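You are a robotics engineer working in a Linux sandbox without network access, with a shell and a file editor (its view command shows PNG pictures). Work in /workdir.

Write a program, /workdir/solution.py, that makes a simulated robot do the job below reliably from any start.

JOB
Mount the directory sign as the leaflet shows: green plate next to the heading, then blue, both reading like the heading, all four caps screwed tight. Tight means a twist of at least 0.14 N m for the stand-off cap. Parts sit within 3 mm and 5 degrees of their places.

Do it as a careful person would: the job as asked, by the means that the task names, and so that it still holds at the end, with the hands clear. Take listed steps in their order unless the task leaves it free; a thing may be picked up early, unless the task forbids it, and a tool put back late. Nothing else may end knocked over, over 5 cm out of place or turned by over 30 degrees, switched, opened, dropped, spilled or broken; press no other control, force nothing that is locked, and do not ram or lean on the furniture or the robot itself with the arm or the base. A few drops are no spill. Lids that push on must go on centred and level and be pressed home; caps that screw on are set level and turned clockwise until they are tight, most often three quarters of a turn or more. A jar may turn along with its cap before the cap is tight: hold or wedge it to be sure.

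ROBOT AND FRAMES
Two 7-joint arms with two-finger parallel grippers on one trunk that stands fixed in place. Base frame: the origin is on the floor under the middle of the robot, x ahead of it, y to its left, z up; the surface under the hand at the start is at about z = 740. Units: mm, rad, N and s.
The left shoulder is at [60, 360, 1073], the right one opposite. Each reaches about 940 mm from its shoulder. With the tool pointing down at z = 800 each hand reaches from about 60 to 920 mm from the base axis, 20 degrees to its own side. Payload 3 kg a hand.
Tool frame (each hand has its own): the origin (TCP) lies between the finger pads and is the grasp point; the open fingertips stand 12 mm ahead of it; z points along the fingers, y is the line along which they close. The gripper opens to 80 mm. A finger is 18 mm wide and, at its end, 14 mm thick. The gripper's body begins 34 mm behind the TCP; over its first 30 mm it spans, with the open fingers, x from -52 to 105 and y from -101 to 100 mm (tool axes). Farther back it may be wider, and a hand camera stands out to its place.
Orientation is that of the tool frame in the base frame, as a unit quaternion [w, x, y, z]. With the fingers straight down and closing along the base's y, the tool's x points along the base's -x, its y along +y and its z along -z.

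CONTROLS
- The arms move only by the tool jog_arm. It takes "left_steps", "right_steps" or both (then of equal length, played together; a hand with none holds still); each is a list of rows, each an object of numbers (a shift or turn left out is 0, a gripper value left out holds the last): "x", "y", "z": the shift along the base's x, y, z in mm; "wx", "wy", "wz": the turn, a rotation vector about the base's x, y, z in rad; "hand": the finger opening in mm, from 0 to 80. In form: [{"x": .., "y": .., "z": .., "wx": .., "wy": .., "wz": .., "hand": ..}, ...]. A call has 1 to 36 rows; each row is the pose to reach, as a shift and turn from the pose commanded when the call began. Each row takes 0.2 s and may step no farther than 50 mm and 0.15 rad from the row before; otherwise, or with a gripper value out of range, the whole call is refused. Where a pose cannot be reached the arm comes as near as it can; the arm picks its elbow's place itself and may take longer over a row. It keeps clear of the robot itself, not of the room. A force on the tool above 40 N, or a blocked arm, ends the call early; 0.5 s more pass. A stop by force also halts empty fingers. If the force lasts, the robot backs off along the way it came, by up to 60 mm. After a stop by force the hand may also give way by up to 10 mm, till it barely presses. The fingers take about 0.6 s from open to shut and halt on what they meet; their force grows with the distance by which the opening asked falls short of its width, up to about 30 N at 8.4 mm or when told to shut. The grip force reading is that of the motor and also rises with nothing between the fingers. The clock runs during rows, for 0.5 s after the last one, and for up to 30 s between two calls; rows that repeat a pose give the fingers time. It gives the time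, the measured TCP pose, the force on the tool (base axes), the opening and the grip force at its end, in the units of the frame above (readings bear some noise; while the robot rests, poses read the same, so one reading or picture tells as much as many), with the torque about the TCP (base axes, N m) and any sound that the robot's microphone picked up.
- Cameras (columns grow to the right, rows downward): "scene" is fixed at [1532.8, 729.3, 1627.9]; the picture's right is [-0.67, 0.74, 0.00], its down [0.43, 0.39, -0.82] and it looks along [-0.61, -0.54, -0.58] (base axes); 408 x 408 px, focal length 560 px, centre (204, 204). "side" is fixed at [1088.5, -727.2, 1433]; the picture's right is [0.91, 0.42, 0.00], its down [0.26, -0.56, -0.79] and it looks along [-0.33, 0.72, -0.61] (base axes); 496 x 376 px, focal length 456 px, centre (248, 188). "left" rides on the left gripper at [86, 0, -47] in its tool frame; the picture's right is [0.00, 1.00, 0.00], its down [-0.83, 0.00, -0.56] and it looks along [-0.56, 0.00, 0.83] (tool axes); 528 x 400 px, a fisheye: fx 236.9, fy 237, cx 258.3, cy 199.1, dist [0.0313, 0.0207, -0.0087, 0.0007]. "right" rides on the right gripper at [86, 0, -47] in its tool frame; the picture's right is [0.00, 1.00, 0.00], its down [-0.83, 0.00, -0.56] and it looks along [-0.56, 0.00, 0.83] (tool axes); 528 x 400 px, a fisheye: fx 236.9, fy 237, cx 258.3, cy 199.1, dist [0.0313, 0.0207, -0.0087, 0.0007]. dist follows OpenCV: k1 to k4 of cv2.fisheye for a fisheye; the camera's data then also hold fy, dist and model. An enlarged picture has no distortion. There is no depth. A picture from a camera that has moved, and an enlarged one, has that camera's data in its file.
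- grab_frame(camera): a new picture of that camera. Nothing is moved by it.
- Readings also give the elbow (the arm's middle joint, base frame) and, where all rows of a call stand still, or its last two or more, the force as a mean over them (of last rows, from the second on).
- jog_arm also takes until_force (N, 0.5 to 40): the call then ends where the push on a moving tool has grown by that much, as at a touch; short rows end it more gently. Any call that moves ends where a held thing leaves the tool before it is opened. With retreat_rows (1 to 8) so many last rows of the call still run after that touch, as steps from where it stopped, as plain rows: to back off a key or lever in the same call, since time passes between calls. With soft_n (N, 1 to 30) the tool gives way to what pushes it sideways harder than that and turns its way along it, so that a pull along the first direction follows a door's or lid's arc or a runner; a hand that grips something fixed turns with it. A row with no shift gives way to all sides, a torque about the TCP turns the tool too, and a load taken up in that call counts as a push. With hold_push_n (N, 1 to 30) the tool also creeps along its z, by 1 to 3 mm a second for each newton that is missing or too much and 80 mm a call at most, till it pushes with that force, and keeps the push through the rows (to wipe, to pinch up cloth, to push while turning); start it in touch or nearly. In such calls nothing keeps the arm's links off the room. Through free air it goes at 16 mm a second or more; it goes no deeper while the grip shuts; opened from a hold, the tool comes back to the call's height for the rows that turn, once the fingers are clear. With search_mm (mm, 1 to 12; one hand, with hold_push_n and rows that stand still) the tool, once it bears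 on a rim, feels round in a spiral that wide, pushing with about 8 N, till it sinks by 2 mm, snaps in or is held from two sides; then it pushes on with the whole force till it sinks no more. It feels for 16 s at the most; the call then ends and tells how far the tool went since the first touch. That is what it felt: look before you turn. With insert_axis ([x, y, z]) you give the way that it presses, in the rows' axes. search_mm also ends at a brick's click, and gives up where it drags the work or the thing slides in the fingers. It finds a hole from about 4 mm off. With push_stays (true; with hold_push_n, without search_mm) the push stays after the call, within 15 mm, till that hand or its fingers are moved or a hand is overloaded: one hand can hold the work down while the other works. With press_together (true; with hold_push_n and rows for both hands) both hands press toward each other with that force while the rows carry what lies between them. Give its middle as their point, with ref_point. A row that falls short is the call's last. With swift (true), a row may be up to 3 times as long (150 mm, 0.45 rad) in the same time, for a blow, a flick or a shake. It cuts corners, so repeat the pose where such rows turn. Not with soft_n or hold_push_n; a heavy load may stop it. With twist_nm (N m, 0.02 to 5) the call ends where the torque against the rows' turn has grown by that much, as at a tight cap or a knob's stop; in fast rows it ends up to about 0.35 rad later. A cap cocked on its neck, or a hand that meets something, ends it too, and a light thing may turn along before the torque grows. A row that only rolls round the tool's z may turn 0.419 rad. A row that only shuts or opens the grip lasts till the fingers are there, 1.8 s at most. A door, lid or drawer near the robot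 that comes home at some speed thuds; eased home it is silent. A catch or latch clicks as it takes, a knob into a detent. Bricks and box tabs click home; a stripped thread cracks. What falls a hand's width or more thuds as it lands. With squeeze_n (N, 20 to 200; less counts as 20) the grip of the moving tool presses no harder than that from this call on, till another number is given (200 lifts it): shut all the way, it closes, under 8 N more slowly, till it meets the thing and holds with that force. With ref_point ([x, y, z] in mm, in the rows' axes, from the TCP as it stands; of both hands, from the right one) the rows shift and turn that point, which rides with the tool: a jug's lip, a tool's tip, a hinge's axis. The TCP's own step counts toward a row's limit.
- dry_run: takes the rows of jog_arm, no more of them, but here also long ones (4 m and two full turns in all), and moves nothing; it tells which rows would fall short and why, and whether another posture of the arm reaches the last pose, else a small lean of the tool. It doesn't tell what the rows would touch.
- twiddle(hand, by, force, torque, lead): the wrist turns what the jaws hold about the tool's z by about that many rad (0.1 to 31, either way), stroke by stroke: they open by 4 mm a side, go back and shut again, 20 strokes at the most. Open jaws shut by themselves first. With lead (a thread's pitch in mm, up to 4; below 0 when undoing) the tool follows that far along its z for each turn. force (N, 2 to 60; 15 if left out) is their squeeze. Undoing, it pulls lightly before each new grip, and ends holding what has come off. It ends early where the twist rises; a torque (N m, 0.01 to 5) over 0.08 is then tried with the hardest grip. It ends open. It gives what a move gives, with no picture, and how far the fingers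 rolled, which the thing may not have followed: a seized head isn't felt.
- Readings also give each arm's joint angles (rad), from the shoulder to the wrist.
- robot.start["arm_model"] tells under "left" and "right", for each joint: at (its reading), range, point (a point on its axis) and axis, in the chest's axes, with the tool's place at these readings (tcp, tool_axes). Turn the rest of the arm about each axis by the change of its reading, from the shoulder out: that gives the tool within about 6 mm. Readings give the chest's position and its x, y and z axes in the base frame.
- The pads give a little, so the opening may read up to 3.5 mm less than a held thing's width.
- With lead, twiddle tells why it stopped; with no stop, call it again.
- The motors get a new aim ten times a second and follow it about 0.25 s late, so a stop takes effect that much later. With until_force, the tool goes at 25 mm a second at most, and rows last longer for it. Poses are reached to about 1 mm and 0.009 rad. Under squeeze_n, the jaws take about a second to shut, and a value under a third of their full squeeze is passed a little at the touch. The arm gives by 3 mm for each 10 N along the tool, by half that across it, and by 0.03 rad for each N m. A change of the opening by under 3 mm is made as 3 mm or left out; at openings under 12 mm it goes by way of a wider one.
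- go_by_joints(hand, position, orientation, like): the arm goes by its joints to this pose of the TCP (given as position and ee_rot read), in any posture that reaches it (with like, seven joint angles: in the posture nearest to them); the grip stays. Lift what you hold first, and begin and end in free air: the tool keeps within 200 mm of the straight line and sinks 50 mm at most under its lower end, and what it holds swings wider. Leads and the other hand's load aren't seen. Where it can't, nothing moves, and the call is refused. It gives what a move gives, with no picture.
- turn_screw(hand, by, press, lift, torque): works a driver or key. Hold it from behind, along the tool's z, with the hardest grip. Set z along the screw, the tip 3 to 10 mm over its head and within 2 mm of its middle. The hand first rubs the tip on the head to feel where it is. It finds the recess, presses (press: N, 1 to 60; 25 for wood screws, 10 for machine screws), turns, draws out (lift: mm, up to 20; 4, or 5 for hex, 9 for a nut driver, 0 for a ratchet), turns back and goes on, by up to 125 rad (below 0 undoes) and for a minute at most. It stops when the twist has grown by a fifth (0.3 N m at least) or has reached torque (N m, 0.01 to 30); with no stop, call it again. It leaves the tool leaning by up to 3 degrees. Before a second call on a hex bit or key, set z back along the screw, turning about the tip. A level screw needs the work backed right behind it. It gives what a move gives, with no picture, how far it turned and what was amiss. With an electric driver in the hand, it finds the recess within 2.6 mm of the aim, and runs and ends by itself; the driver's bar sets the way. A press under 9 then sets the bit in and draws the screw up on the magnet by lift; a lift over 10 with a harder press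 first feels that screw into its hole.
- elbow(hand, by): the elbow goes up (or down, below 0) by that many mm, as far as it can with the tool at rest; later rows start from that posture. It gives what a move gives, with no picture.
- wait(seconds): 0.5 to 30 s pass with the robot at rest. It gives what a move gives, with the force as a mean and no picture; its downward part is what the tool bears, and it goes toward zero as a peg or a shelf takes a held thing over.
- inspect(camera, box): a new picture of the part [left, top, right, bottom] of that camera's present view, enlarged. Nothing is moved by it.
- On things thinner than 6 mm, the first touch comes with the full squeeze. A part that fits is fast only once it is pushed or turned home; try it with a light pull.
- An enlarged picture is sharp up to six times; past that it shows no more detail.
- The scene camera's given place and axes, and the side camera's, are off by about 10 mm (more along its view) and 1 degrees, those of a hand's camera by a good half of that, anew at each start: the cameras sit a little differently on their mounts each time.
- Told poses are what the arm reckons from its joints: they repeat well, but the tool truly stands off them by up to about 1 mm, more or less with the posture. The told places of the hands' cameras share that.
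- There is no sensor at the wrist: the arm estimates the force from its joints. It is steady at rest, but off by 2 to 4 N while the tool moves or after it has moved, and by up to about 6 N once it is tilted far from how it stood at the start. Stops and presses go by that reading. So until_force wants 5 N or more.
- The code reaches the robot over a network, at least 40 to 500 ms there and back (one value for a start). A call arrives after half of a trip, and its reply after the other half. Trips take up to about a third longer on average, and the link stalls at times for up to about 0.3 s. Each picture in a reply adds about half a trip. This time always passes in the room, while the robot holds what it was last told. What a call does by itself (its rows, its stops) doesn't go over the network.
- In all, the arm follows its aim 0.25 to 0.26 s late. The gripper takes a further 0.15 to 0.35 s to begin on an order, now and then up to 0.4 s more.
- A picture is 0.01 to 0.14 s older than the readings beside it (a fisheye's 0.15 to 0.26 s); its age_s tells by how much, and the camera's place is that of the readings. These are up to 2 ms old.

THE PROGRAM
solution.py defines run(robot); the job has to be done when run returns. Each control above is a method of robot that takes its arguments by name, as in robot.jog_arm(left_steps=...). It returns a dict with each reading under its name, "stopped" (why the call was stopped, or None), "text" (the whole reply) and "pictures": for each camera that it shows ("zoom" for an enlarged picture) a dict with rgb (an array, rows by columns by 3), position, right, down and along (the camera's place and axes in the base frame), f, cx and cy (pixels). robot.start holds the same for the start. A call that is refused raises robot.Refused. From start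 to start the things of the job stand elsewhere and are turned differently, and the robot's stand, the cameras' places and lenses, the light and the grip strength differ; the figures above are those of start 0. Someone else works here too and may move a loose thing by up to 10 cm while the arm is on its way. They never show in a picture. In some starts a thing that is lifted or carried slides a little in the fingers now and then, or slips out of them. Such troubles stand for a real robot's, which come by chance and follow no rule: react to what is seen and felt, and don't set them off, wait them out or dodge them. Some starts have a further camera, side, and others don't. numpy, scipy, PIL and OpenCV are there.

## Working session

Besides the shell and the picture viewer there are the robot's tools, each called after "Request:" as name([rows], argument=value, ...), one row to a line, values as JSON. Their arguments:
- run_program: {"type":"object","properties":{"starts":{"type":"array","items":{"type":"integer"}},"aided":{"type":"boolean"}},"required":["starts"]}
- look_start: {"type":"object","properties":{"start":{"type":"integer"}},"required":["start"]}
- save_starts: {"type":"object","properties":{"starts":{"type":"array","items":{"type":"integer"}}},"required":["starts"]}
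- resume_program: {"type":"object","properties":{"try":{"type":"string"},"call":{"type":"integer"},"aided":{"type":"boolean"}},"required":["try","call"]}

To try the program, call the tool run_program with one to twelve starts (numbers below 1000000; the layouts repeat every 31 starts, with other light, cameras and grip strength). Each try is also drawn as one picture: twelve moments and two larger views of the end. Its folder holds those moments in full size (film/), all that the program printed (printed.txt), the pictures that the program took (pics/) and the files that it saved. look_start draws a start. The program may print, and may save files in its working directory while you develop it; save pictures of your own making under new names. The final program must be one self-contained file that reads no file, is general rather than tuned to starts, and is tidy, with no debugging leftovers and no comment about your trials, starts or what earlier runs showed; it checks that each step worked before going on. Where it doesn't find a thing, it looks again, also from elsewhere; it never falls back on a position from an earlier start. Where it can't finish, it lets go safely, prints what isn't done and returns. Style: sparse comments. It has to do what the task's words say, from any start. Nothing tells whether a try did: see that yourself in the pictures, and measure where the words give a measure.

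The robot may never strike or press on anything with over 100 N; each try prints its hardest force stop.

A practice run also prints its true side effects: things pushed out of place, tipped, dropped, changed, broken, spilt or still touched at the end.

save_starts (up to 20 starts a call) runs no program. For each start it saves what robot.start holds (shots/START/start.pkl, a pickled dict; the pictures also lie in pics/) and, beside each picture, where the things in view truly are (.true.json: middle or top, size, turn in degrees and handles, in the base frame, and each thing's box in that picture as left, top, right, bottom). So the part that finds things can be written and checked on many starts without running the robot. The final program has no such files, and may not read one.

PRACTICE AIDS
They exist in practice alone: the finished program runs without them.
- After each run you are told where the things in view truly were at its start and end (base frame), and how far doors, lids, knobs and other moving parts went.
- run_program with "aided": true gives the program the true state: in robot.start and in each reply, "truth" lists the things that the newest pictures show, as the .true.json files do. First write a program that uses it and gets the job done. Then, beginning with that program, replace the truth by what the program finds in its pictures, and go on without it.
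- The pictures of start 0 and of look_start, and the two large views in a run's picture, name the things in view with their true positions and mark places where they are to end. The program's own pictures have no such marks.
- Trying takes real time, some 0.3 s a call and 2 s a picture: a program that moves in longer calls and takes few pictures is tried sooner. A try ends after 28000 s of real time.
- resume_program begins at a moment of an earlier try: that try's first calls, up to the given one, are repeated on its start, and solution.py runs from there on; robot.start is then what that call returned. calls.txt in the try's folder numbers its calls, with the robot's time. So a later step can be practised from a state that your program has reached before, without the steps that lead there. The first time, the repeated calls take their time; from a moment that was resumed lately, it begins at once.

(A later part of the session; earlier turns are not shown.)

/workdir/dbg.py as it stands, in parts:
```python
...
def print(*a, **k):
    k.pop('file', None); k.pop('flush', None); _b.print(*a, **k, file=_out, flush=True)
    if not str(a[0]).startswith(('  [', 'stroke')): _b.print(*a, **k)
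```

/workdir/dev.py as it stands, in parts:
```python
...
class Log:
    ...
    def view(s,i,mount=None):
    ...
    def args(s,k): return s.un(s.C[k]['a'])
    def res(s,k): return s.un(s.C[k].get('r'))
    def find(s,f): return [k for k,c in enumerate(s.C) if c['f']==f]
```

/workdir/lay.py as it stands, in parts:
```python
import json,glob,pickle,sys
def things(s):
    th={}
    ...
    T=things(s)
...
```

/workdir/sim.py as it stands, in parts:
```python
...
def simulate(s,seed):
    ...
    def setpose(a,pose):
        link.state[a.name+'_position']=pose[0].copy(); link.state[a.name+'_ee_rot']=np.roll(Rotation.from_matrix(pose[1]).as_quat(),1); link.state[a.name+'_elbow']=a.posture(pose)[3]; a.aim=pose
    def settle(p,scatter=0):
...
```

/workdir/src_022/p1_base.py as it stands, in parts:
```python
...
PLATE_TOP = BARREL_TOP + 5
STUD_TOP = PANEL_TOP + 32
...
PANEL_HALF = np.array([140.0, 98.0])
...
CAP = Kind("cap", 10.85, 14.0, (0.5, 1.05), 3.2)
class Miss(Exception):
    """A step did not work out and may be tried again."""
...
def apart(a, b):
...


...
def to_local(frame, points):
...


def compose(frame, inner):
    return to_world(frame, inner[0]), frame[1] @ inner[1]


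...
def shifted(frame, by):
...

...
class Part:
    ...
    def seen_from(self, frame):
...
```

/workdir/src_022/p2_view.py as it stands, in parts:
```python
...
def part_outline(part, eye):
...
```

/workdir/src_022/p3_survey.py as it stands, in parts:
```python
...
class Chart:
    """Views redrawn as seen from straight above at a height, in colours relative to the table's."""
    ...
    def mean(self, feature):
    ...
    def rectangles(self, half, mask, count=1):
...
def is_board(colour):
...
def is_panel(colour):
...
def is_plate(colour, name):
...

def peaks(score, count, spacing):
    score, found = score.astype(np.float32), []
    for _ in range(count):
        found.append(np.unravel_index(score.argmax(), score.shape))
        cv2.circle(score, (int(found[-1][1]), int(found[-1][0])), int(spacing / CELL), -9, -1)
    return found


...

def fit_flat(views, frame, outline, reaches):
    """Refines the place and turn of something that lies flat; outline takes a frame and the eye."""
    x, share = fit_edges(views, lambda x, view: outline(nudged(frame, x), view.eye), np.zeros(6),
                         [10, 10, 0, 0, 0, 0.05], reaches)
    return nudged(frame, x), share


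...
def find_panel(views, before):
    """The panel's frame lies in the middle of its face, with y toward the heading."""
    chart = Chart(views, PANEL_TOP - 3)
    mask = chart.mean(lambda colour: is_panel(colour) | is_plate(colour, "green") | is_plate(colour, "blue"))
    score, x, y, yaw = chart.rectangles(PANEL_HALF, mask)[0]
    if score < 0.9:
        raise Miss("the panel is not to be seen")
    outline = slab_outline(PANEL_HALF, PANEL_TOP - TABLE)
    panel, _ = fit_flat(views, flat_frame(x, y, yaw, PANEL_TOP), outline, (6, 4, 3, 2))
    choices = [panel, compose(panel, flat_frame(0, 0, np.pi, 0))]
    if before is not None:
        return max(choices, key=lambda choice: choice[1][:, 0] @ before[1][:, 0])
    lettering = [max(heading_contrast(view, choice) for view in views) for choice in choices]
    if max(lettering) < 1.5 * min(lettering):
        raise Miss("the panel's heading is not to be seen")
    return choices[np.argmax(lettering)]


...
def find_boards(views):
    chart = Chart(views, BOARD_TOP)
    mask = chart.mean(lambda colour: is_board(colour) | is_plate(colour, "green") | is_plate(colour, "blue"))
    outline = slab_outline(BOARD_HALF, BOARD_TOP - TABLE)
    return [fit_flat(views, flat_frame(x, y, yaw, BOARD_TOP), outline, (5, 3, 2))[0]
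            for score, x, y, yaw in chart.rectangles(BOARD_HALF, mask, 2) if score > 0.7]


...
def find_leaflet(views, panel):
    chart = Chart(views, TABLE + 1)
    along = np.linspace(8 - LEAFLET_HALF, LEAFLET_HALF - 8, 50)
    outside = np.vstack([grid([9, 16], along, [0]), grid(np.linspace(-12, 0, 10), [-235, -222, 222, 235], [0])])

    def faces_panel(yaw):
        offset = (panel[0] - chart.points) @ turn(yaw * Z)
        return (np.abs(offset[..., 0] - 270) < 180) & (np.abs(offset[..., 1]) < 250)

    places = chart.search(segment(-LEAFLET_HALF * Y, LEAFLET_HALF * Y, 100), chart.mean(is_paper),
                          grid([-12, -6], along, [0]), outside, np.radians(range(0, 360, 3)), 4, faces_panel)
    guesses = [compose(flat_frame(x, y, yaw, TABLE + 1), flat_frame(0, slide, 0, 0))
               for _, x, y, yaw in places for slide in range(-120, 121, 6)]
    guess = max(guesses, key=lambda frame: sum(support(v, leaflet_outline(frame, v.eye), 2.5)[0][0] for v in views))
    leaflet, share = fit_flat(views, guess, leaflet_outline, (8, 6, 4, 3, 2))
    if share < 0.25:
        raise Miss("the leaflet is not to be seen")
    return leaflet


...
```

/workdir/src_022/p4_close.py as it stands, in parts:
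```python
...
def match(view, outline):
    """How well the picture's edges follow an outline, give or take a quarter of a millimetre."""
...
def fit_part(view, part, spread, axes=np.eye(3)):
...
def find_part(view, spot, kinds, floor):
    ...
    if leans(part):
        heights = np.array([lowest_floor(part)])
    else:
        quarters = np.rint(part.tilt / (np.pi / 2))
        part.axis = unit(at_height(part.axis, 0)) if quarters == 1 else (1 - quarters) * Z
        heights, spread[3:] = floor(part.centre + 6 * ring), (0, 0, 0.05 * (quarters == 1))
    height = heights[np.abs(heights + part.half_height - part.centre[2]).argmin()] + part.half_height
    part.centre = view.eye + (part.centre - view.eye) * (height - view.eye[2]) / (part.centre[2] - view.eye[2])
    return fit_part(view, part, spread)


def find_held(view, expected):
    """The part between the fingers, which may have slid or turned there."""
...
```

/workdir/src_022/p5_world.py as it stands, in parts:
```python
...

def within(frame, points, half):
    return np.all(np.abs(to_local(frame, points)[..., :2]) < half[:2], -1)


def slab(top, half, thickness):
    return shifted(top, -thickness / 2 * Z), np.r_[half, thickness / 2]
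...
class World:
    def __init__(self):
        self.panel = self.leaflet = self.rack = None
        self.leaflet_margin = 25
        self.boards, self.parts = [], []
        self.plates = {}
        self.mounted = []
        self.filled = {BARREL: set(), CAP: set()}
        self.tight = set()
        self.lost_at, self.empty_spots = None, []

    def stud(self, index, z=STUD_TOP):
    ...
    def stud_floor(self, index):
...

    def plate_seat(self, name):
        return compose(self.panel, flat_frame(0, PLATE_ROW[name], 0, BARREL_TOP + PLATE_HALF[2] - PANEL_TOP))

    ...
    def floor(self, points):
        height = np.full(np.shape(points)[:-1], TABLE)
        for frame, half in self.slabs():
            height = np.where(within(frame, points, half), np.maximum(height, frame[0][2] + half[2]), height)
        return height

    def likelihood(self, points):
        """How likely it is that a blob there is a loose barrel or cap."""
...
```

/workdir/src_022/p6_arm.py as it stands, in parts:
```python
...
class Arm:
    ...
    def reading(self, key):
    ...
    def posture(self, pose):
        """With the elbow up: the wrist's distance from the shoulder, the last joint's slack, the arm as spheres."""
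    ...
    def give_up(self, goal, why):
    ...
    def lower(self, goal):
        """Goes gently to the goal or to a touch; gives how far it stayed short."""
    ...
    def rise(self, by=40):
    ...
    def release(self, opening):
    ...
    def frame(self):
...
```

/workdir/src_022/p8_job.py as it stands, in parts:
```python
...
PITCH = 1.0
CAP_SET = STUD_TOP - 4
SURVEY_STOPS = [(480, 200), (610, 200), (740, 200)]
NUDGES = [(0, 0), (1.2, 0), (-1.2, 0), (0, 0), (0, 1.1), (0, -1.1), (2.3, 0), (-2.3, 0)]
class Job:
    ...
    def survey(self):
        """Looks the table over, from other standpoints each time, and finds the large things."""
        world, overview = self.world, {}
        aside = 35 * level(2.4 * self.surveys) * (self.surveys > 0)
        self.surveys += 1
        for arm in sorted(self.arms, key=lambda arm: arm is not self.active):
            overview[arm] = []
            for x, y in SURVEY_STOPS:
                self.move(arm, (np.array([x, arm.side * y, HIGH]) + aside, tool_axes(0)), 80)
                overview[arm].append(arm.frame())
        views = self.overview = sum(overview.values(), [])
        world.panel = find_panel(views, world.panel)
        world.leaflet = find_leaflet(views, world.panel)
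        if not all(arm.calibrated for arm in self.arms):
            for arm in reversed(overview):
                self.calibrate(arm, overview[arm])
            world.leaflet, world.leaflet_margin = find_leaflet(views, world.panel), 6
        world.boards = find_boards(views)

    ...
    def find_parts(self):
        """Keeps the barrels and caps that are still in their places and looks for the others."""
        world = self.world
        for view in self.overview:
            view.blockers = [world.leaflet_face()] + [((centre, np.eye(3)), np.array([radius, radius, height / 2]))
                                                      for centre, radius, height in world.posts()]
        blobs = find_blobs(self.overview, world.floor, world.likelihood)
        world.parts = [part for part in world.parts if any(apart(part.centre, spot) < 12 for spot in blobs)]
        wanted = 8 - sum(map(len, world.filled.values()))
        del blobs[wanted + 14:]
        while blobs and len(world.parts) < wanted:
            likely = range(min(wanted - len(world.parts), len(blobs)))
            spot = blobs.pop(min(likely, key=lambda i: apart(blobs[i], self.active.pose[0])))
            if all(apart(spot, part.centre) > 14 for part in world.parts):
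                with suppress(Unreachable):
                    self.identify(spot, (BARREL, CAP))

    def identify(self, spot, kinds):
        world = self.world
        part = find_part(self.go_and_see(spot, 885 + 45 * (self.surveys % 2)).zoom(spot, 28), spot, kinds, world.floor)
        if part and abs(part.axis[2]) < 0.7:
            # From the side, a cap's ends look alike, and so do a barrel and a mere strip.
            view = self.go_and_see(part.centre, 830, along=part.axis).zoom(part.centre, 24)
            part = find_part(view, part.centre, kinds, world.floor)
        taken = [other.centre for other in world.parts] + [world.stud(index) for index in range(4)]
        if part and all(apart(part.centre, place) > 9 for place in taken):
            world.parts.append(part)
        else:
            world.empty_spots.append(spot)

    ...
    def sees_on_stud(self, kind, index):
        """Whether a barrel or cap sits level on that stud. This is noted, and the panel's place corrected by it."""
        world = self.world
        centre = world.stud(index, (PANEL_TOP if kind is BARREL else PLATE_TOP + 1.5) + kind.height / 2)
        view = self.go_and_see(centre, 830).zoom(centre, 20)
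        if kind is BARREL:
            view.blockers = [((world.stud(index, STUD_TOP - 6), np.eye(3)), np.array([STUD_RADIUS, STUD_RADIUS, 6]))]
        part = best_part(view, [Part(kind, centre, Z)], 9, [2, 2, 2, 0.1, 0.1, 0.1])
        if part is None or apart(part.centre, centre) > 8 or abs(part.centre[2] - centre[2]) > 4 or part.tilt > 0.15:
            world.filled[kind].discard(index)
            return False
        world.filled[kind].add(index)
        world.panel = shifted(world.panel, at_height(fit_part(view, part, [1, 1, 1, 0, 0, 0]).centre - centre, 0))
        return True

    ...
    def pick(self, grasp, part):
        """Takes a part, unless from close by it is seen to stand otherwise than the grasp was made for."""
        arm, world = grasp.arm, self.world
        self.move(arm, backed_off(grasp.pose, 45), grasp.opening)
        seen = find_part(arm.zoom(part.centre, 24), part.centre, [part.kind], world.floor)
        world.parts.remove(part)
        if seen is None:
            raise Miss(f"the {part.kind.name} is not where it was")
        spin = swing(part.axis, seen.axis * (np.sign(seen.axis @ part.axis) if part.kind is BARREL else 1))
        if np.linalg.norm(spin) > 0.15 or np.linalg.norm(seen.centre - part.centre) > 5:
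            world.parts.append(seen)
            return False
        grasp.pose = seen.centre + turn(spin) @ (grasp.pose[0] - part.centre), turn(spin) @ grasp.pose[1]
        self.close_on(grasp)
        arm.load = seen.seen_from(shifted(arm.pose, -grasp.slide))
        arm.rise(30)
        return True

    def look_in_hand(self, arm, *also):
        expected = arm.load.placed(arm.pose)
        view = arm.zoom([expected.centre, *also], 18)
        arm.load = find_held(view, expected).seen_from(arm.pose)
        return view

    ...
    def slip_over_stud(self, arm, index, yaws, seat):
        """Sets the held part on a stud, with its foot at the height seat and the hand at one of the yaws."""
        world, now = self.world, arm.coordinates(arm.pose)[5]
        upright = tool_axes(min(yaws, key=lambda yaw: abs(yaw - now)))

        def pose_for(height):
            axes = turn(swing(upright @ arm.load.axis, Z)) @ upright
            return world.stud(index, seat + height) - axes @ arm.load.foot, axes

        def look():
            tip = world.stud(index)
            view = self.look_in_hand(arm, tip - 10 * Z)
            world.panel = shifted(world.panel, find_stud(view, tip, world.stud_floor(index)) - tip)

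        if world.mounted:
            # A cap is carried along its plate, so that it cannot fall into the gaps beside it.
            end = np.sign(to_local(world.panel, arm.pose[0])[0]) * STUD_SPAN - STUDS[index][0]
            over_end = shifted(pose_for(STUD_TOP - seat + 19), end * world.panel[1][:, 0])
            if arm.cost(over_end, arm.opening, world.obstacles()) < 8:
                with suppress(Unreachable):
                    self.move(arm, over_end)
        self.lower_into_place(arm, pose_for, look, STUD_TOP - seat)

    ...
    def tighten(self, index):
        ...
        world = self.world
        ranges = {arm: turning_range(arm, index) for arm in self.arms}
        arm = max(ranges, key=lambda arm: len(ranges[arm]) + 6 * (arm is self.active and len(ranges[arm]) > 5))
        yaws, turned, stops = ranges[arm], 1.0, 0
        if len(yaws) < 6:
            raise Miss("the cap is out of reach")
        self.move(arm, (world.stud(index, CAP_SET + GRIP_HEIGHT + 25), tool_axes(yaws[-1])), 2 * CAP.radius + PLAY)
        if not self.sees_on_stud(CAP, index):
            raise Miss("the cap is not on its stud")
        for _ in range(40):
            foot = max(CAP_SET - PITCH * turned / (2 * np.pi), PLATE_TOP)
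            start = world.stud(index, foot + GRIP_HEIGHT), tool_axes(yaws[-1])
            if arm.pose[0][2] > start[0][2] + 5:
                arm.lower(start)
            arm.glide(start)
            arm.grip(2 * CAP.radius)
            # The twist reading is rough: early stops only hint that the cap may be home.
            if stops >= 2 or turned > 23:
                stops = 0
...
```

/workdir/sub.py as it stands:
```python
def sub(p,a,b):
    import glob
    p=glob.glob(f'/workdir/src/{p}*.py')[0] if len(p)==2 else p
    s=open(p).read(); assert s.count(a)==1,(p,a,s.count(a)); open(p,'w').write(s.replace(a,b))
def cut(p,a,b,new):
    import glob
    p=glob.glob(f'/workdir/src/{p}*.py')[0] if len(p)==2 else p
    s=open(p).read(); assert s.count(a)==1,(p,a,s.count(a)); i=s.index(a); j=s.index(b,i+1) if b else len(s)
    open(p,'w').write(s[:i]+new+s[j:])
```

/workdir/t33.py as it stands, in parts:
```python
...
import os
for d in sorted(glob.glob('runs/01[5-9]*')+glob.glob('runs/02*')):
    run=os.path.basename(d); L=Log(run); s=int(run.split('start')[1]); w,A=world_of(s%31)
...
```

```bash
cd /workdir && cat > e1.py <<'E'
from sub import *
sub('p4','''    return fit_part(view, part, spread)


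def find_held''','''    part = fit_part(view, part, spread)
    return part if match(view, part_outline(part, view.eye)) > 0.5 else None


def find_held''')
sub('p5','''        self.tight = set()
''','''        self.screwed, self.tight = set(), set()
''')
sub('p5','''    def plate_seat(self, name):''','''    def is_loose(self, part):
        """Whether a part is none of those that sit on the studs."""
        return not any(apart(part.centre, self.stud(index)) < 13
                       and part.centre[2] < self.stud_floor(index) + (CAP.height + 2) * (index in self.screwed)
                       for index in range(4))

    def plate_seat(self, name):''')
sub('p5','''            height = np.where(within(frame, points, half), np.maximum(height, frame[0][2] + half[2]), height)
''','''            height = np.where(within(frame, points, half), np.maximum(height, frame[0][2] + half[2]), height)
        for index in self.screwed:
            height = np.where(apart(points.T, self.stud(index)).T < CAP.radius, PLATE_TOP + CAP.height, height)
''')
sub('p8','''        del blobs[wanted + 14:]
''','''        del blobs[wanted + 14:]
        blobs[wanted + 2:wanted + 2] = [world.stud(index, PLATE_TOP + 1.5 * CAP.height) for index in world.screwed]
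''')
sub('p8','''        taken = [other.centre for other in world.parts] + [world.stud(index) for index in range(4)]
        if part and all(apart(part.centre, place) > 9 for place in taken):
''','''        if part and world.is_loose(part) and all(apart(part.centre, other.centre) > 9 for other in world.parts):
''')
sub('p8','''        if seen is None:
''','''        if seen is None or not world.is_loose(seen):
''')
sub('p8','''        arm.load = seen.seen_from(shifted(arm.pose, -grasp.slide))
        arm.rise(30)
        return True
''','''        arm.load = seen.seen_from(shifted(arm.pose, -grasp.slide))
        taken_at, unloaded = arm.pose, arm.reading("ft_force")[2]
        arm.rise(30)
        if unloaded - arm.reading("ft_force")[2] > HEAVY:
            arm.lower(taken_at)
            arm.release(grasp.opening)
            arm.give_up(grasp.pose, "lifted more than a loose part")
        return True
''')
sub('p8','''CAP_SET = STUD_TOP - 4
''','''HEAVY = 6.3
CAP_SET = STUD_TOP - 4
''')
sub('p8','''            world.filled[kind].discard(index)
''','''            world.filled[kind] -= {index} - world.screwed
''')
sub('p8','''            raise Miss("the cap is not on its stud")
''','''            raise Miss("the cap is not on its stud")
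        world.screwed.add(index)
''')
sub('p8','''end * world.panel[1][:, 0])
''','''0.87 * end * world.panel[1][:, 0])
''')
E
python3 e1.py; cat t44.py; grep -n "find_panel" runs/022_start75/trace.txt | head -5; python3 t43.py
```

```text
from dev import *
import os
o=[]
for d in sorted(glob.glob('runs/019*')+glob.glob('runs/02*')):
    R=pickle.load(open(d+'/log.pkl','rb'))['raw']
    for n,(c,k,r) in enumerate(R[:-2]):
        if 'squeeze_n' in k:
            h='left' if 'left_steps' in k else 'right'; k2,r2=R[n+1][1:]
            if h+'_steps' in k2 and k2[h+'_steps'][-1]['z']>25 and 12<r2[h+'_opening']<30: o.append(r2[h+'_ft_force'][2]-r[h+'_ft_force'][2])
print(len(o),np.sort(o)[:14],np.median(o))
1:  [14 t20] #0 find_panel [0, 1, 2, 3, 4, 5] [ 758.58 -412.59  756.8 ] yaw -178.67 tilt 0.0 err [ -19.42 -302.59   -7.2 ] tilt 0 yaw 93.0 (2.3s)
5:  [41 t63] #3 find_panel [12, 13, 14, 15, 16, 17] [ 759.85 -413.35  756.8 ] yaw -178.64 tilt 0.0 err [ -18.15 -303.35   -7.2 ] tilt 0 yaw 93.0 (2.2s)
19:  [57 t91] #5 find_panel [18, 19, 20, 21, 22, 23] [ 782.79 -110.97  756.8 ] yaw 93.04 tilt 0.0 err [ 4.79 -0.97 -7.2 ] tilt 0 yaw 93.0 (1.9s)
123:  [154 t260] #34 find_panel [54, 55, 56, 57, 58, 59] [ 733.53 -116.68  756.8 ] yaw 110.50 tilt 0.0 err [ 2.53  2.32 -7.2 ] tilt 0 yaw 110.0 (1.7s)
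[(np.float64(1.3644272089004517), np.float64(761.0), np.float64(-421.0), np.float64(0.03490658503988659)), (np.float64(1.3409125804901123), np.float64(782.0), np.float64(-112.0), np.float64(1.6057029118347832)), (np.float64(0.7395737171173096), np.float64(764.0), np.float64(-544.0), np.float64(0.0))]
(778, -110) [1.08 0.77 0.5 ] [ 0.35 -0.43  0.78]
(755, -520) [1.68 1.36 0.98] [ 0.21 -0.33  1.34]
(754, 185) [1.63 1.26 0.76] [ 0.26 -0.5   1.22]
(950, 0) [0.94 0.95 0.96] [-0.01  0.01  0.95]
```

View /workdir/v/a.png

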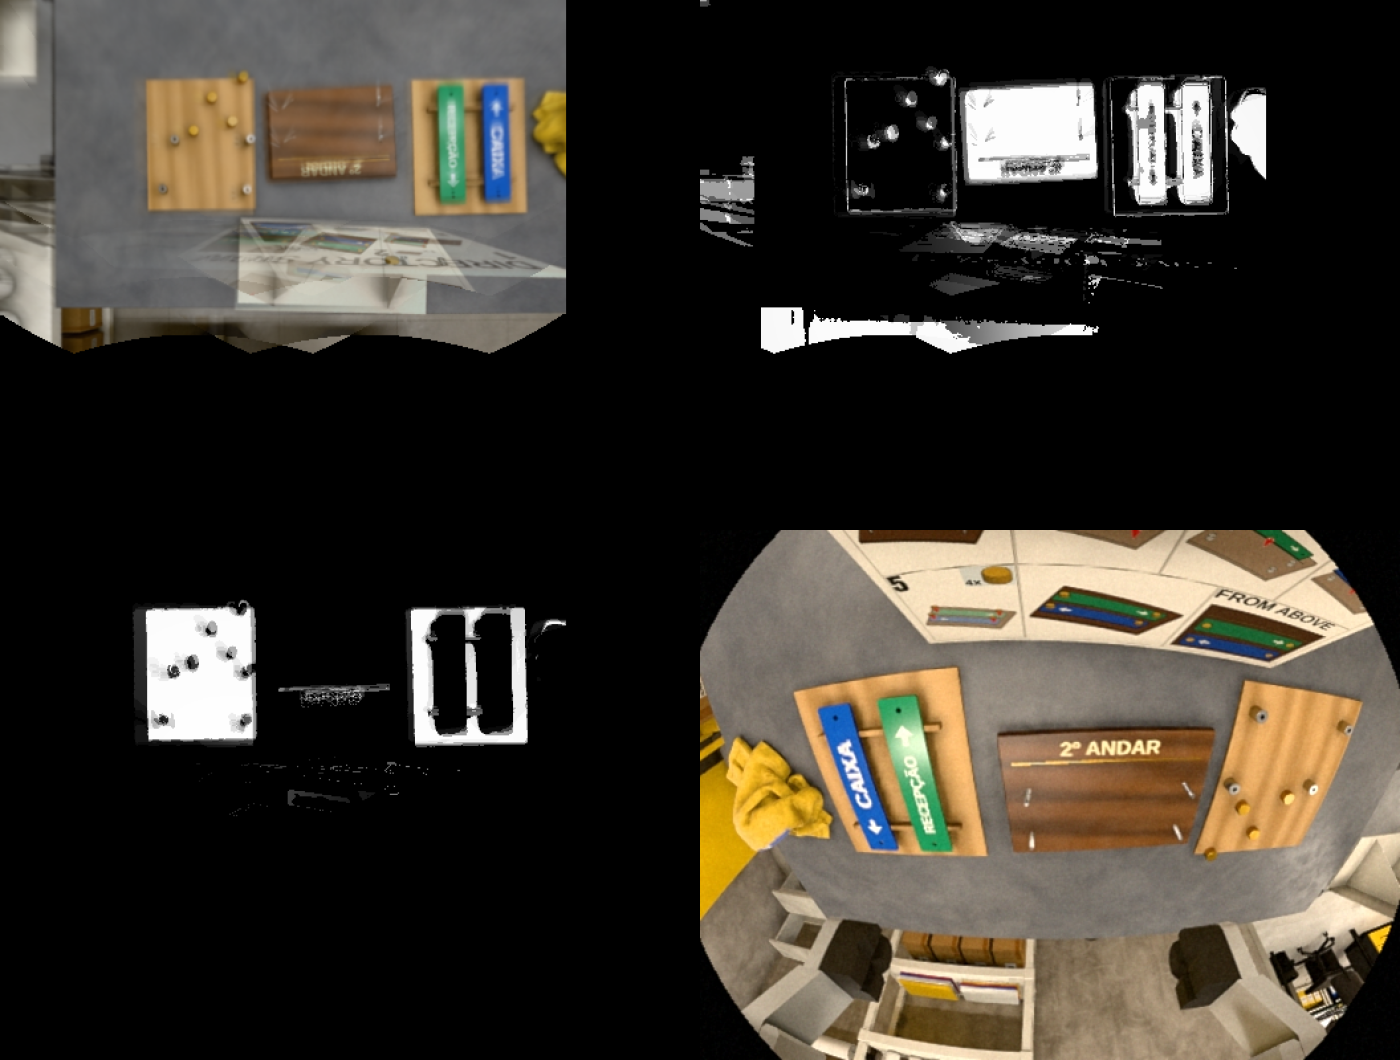

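```bash
cd /workdir && cat > e2.py <<'E'
from sub import *
cut('p3','''    mask = chart.mean(lambda colour: is_panel(colour) | is_plate(colour, "green")''','''    if score < 0.9:''','''    mask = chart.mean(is_panel)
    if before is not None:
        mask += chart.mean(is_either_plate) * within(before, chart.points, PANEL_HALF + 100)
    places = chart.rectangles(PANEL_HALF, mask, 3)
    score, x, y, yaw = max(places, key=lambda p: p[0] - (0 if before is None else 0.001 * apart(p[1:], before[0])))
''')
sub('p3','''def peaks(score''','''def is_either_plate(colour):
    return is_plate(colour, "green") | is_plate(colour, "blue")


def peaks(score''')
sub('p3','''is_board(colour) | is_plate(colour, "green") | is_plate(colour, "blue"))''','''is_board(colour) | is_either_plate(colour))''')
sub('p5','''def within(frame, points, half):
    return np.all(np.abs(to_local(frame, points)[..., :2]) < half[:2], -1)


''','')
sub('p1','''def compose(frame, inner):''','''def within(frame, points, half):
    return np.all(np.abs(to_local(frame, points)[..., :2]) < half[:2], -1)


def compose(frame, inner):''')
sub('p8','''find_panel(views, world.panel)
''','''find_panel(views, world.panel if any(arm.calibrated for arm in self.arms) else None)
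''')
E
python3 e2.py; cat > t47.py <<'E'
from dev import *
import dev,sys
G=dev.__dict__; last={}
R0=Chart.rectangles
def R(s,*a): last['r']=R0(s,*a); return last['r']
Chart.rectangles=R
F0=fit_flat
def F(*a): r=F0(*a); last['s']=r[1]; return r
G['fit_flat']=F
for d in sorted(glob.glob('runs/01[5-9]*')+glob.glob('runs/02*'))[int(sys.argv[1])::2]:
    try: L=Log(d[5:])
    except Exception as e: continue
    ks=L.find('find_panel'); o=[]
    for n,k in enumerate(ks):
        if n and n<len(ks)-2: continue
        a=L.args(k); old=L.res(k)
        try:
            p=find_panel(*a); r=last['r']; i=np.argmin([apart(q[1:],p[0]) for q in r]); other=max([q[0] for q in r if apart(q[1:],p[0])>130] or [0])
            t=f"{r[i][0]:.2f}/{other:.2f}"+(f" DIFF{apart(p[0],old[0]):.0f}" if old is None or apart(p[0],old[0])>2 else '')
            if n==0:
                find_leaflet(a[0],p); t+=f" L{last['s']:.2f}"
            o.append(t)
        except Miss as m: o.append(str(m)[:12])
    print(d[5:],' | '.join(o),flush=True)
E
(python3 t47.py 0 > o0.txt 2>&1 & python3 t47.py 1 > o1.txt 2>&1; wait); cat o0.txt o1.txt | sort | cut -c1-120
```

```text
015_start0 1.56/0.83 L0.55 | 1.46/0.74 | 1.42/0.74
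015_start1 1.76/0.88 L0.73 | 1.47/0.80 | 1.49/0.80
015_start3 1.58/0.77 L0.67 | 1.73/0.83 | 1.70/0.79
015_start8 1.70/0.77 L0.51 | 1.75/0.89 | 1.74/0.85
016_start0 1.56/0.83 L0.50 | 1.65/0.74
016_start2 1.66/0.83 L0.54 | 1.75/0.87 | 1.74/0.87
016_start3 1.58/0.76 L0.66 | 1.73/0.84
016_start4 1.49/0.92 L0.79
017_start2 1.64/0.84 L0.55
018_start24 1.43/0.83 L0.59 | 1.44/0.76 | 1.41/0.77
018_start25 1.59/0.85 L0.60 | 1.65/0.95 | 1.58/0.90
018_start28 1.64/0.92 L0.62 | 1.74/0.98 | 1.47/0.90
018_start9 1.70/0.86 L0.68 | 1.69/0.90 | 1.70/0.87
019_start10 1.65/0.82 L0.61 | 1.75/1.00 | 1.69/0.77
019_start13 1.60/0.79 L0.56 | 1.43/0.64 | 1.42/0.60
019_start21 1.62/0.79 L0.57
019_start22 1.59/0.93 L0.68 | 1.68/0.92 | 1.62/0.99
019_start5 1.76/0.85 L0.70 | 1.77/0.86 | 1.69/0.84
019_start6 1.68/0.85 L0.56 | 1.72/0.91 | 1.64/0.92
020_start11 1.72/0.80 L0.78 | 1.69/0.78 | 1.55/0.76
020_start16 1.66/0.78 L0.63 | 1.72/0.78 | 1.51/0.76
020_start29 1.67/0.82 L0.67 | 1.74/0.91 | 1.75/0.87
020_start7 1.66/0.93 L0.70 | 1.76/0.90 | 1.50/0.99
021_start12 1.71/0.89 L0.61 | 1.34/0.78 | 1.41/0.77
021_start14 1.46/0.84 L0.61 | 1.53/0.77 | 1.47/0.77
021_start15 1.70/0.83 L0.53 | 1.48/0.79 | 1.47/0.79
021_start17 1.69/0.83 L0.66 | 1.47/0.00 | 1.45/0.63
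022_start75 1.34/0.83 DIFF302 L0.60 | 1.33/1.40 DIFF301 | 1.64/0.87
022_start80 1.73/0.82 L0.86 | 1.27/0.57 | 1.33/0.00
022_start81 1.76/0.83 L0.64
022_start82 1.72/0.83 L0.64 | 1.44/0.90 | 1.39/0.93
022_start85 1.70/0.84 L0.78 | 1.78/0.88 | 1.75/0.87
022_start88 1.58/0.84 L0.68 | 1.69/0.84 | 1.51/0.00
022_start89 1.68/0.85 L0.69 | 1.74/0.80
022_start92 1.68/0.79 L0.81
```

```bash
cd /workdir && python3 - <<'E'
from sub import *
sub('p3','if share < 0.25:','if share < 0.36:')
sub('p3','if score < 0.9:','if score < 1.05:')
sub('sim.py',"link.state[a.name+'_elbow']=a.posture(pose)[3];","link.state[a.name+'_elbow']=a.posture(pose)[3]; link.state[a.name+'_ft_force']=0*Z;")
E
(SLIP=0.012 python3 sim.py 0 1 13 > o0.txt 2>&1 & SLIP=0.012 python3 sim.py 18 20 24 > o1.txt 2>&1; wait); cat o0.txt o1.txt | cut -c1-300; ./mk d
```

```text
0 0 ok 14s turn 0 sets 5 drags 0 
1 0 ok 8s turn 0 sets 2 drags 0 
13 0 ok 26s turn 3 sets 4 drags 2 
18 0 ok 10s turn 0 sets 3 drags 0 
20 0 ok 18s turn 0 sets 4 drags 0 
24 0 ok 41s turn -23 sets 5 drags 4 
2048 solution.py
```

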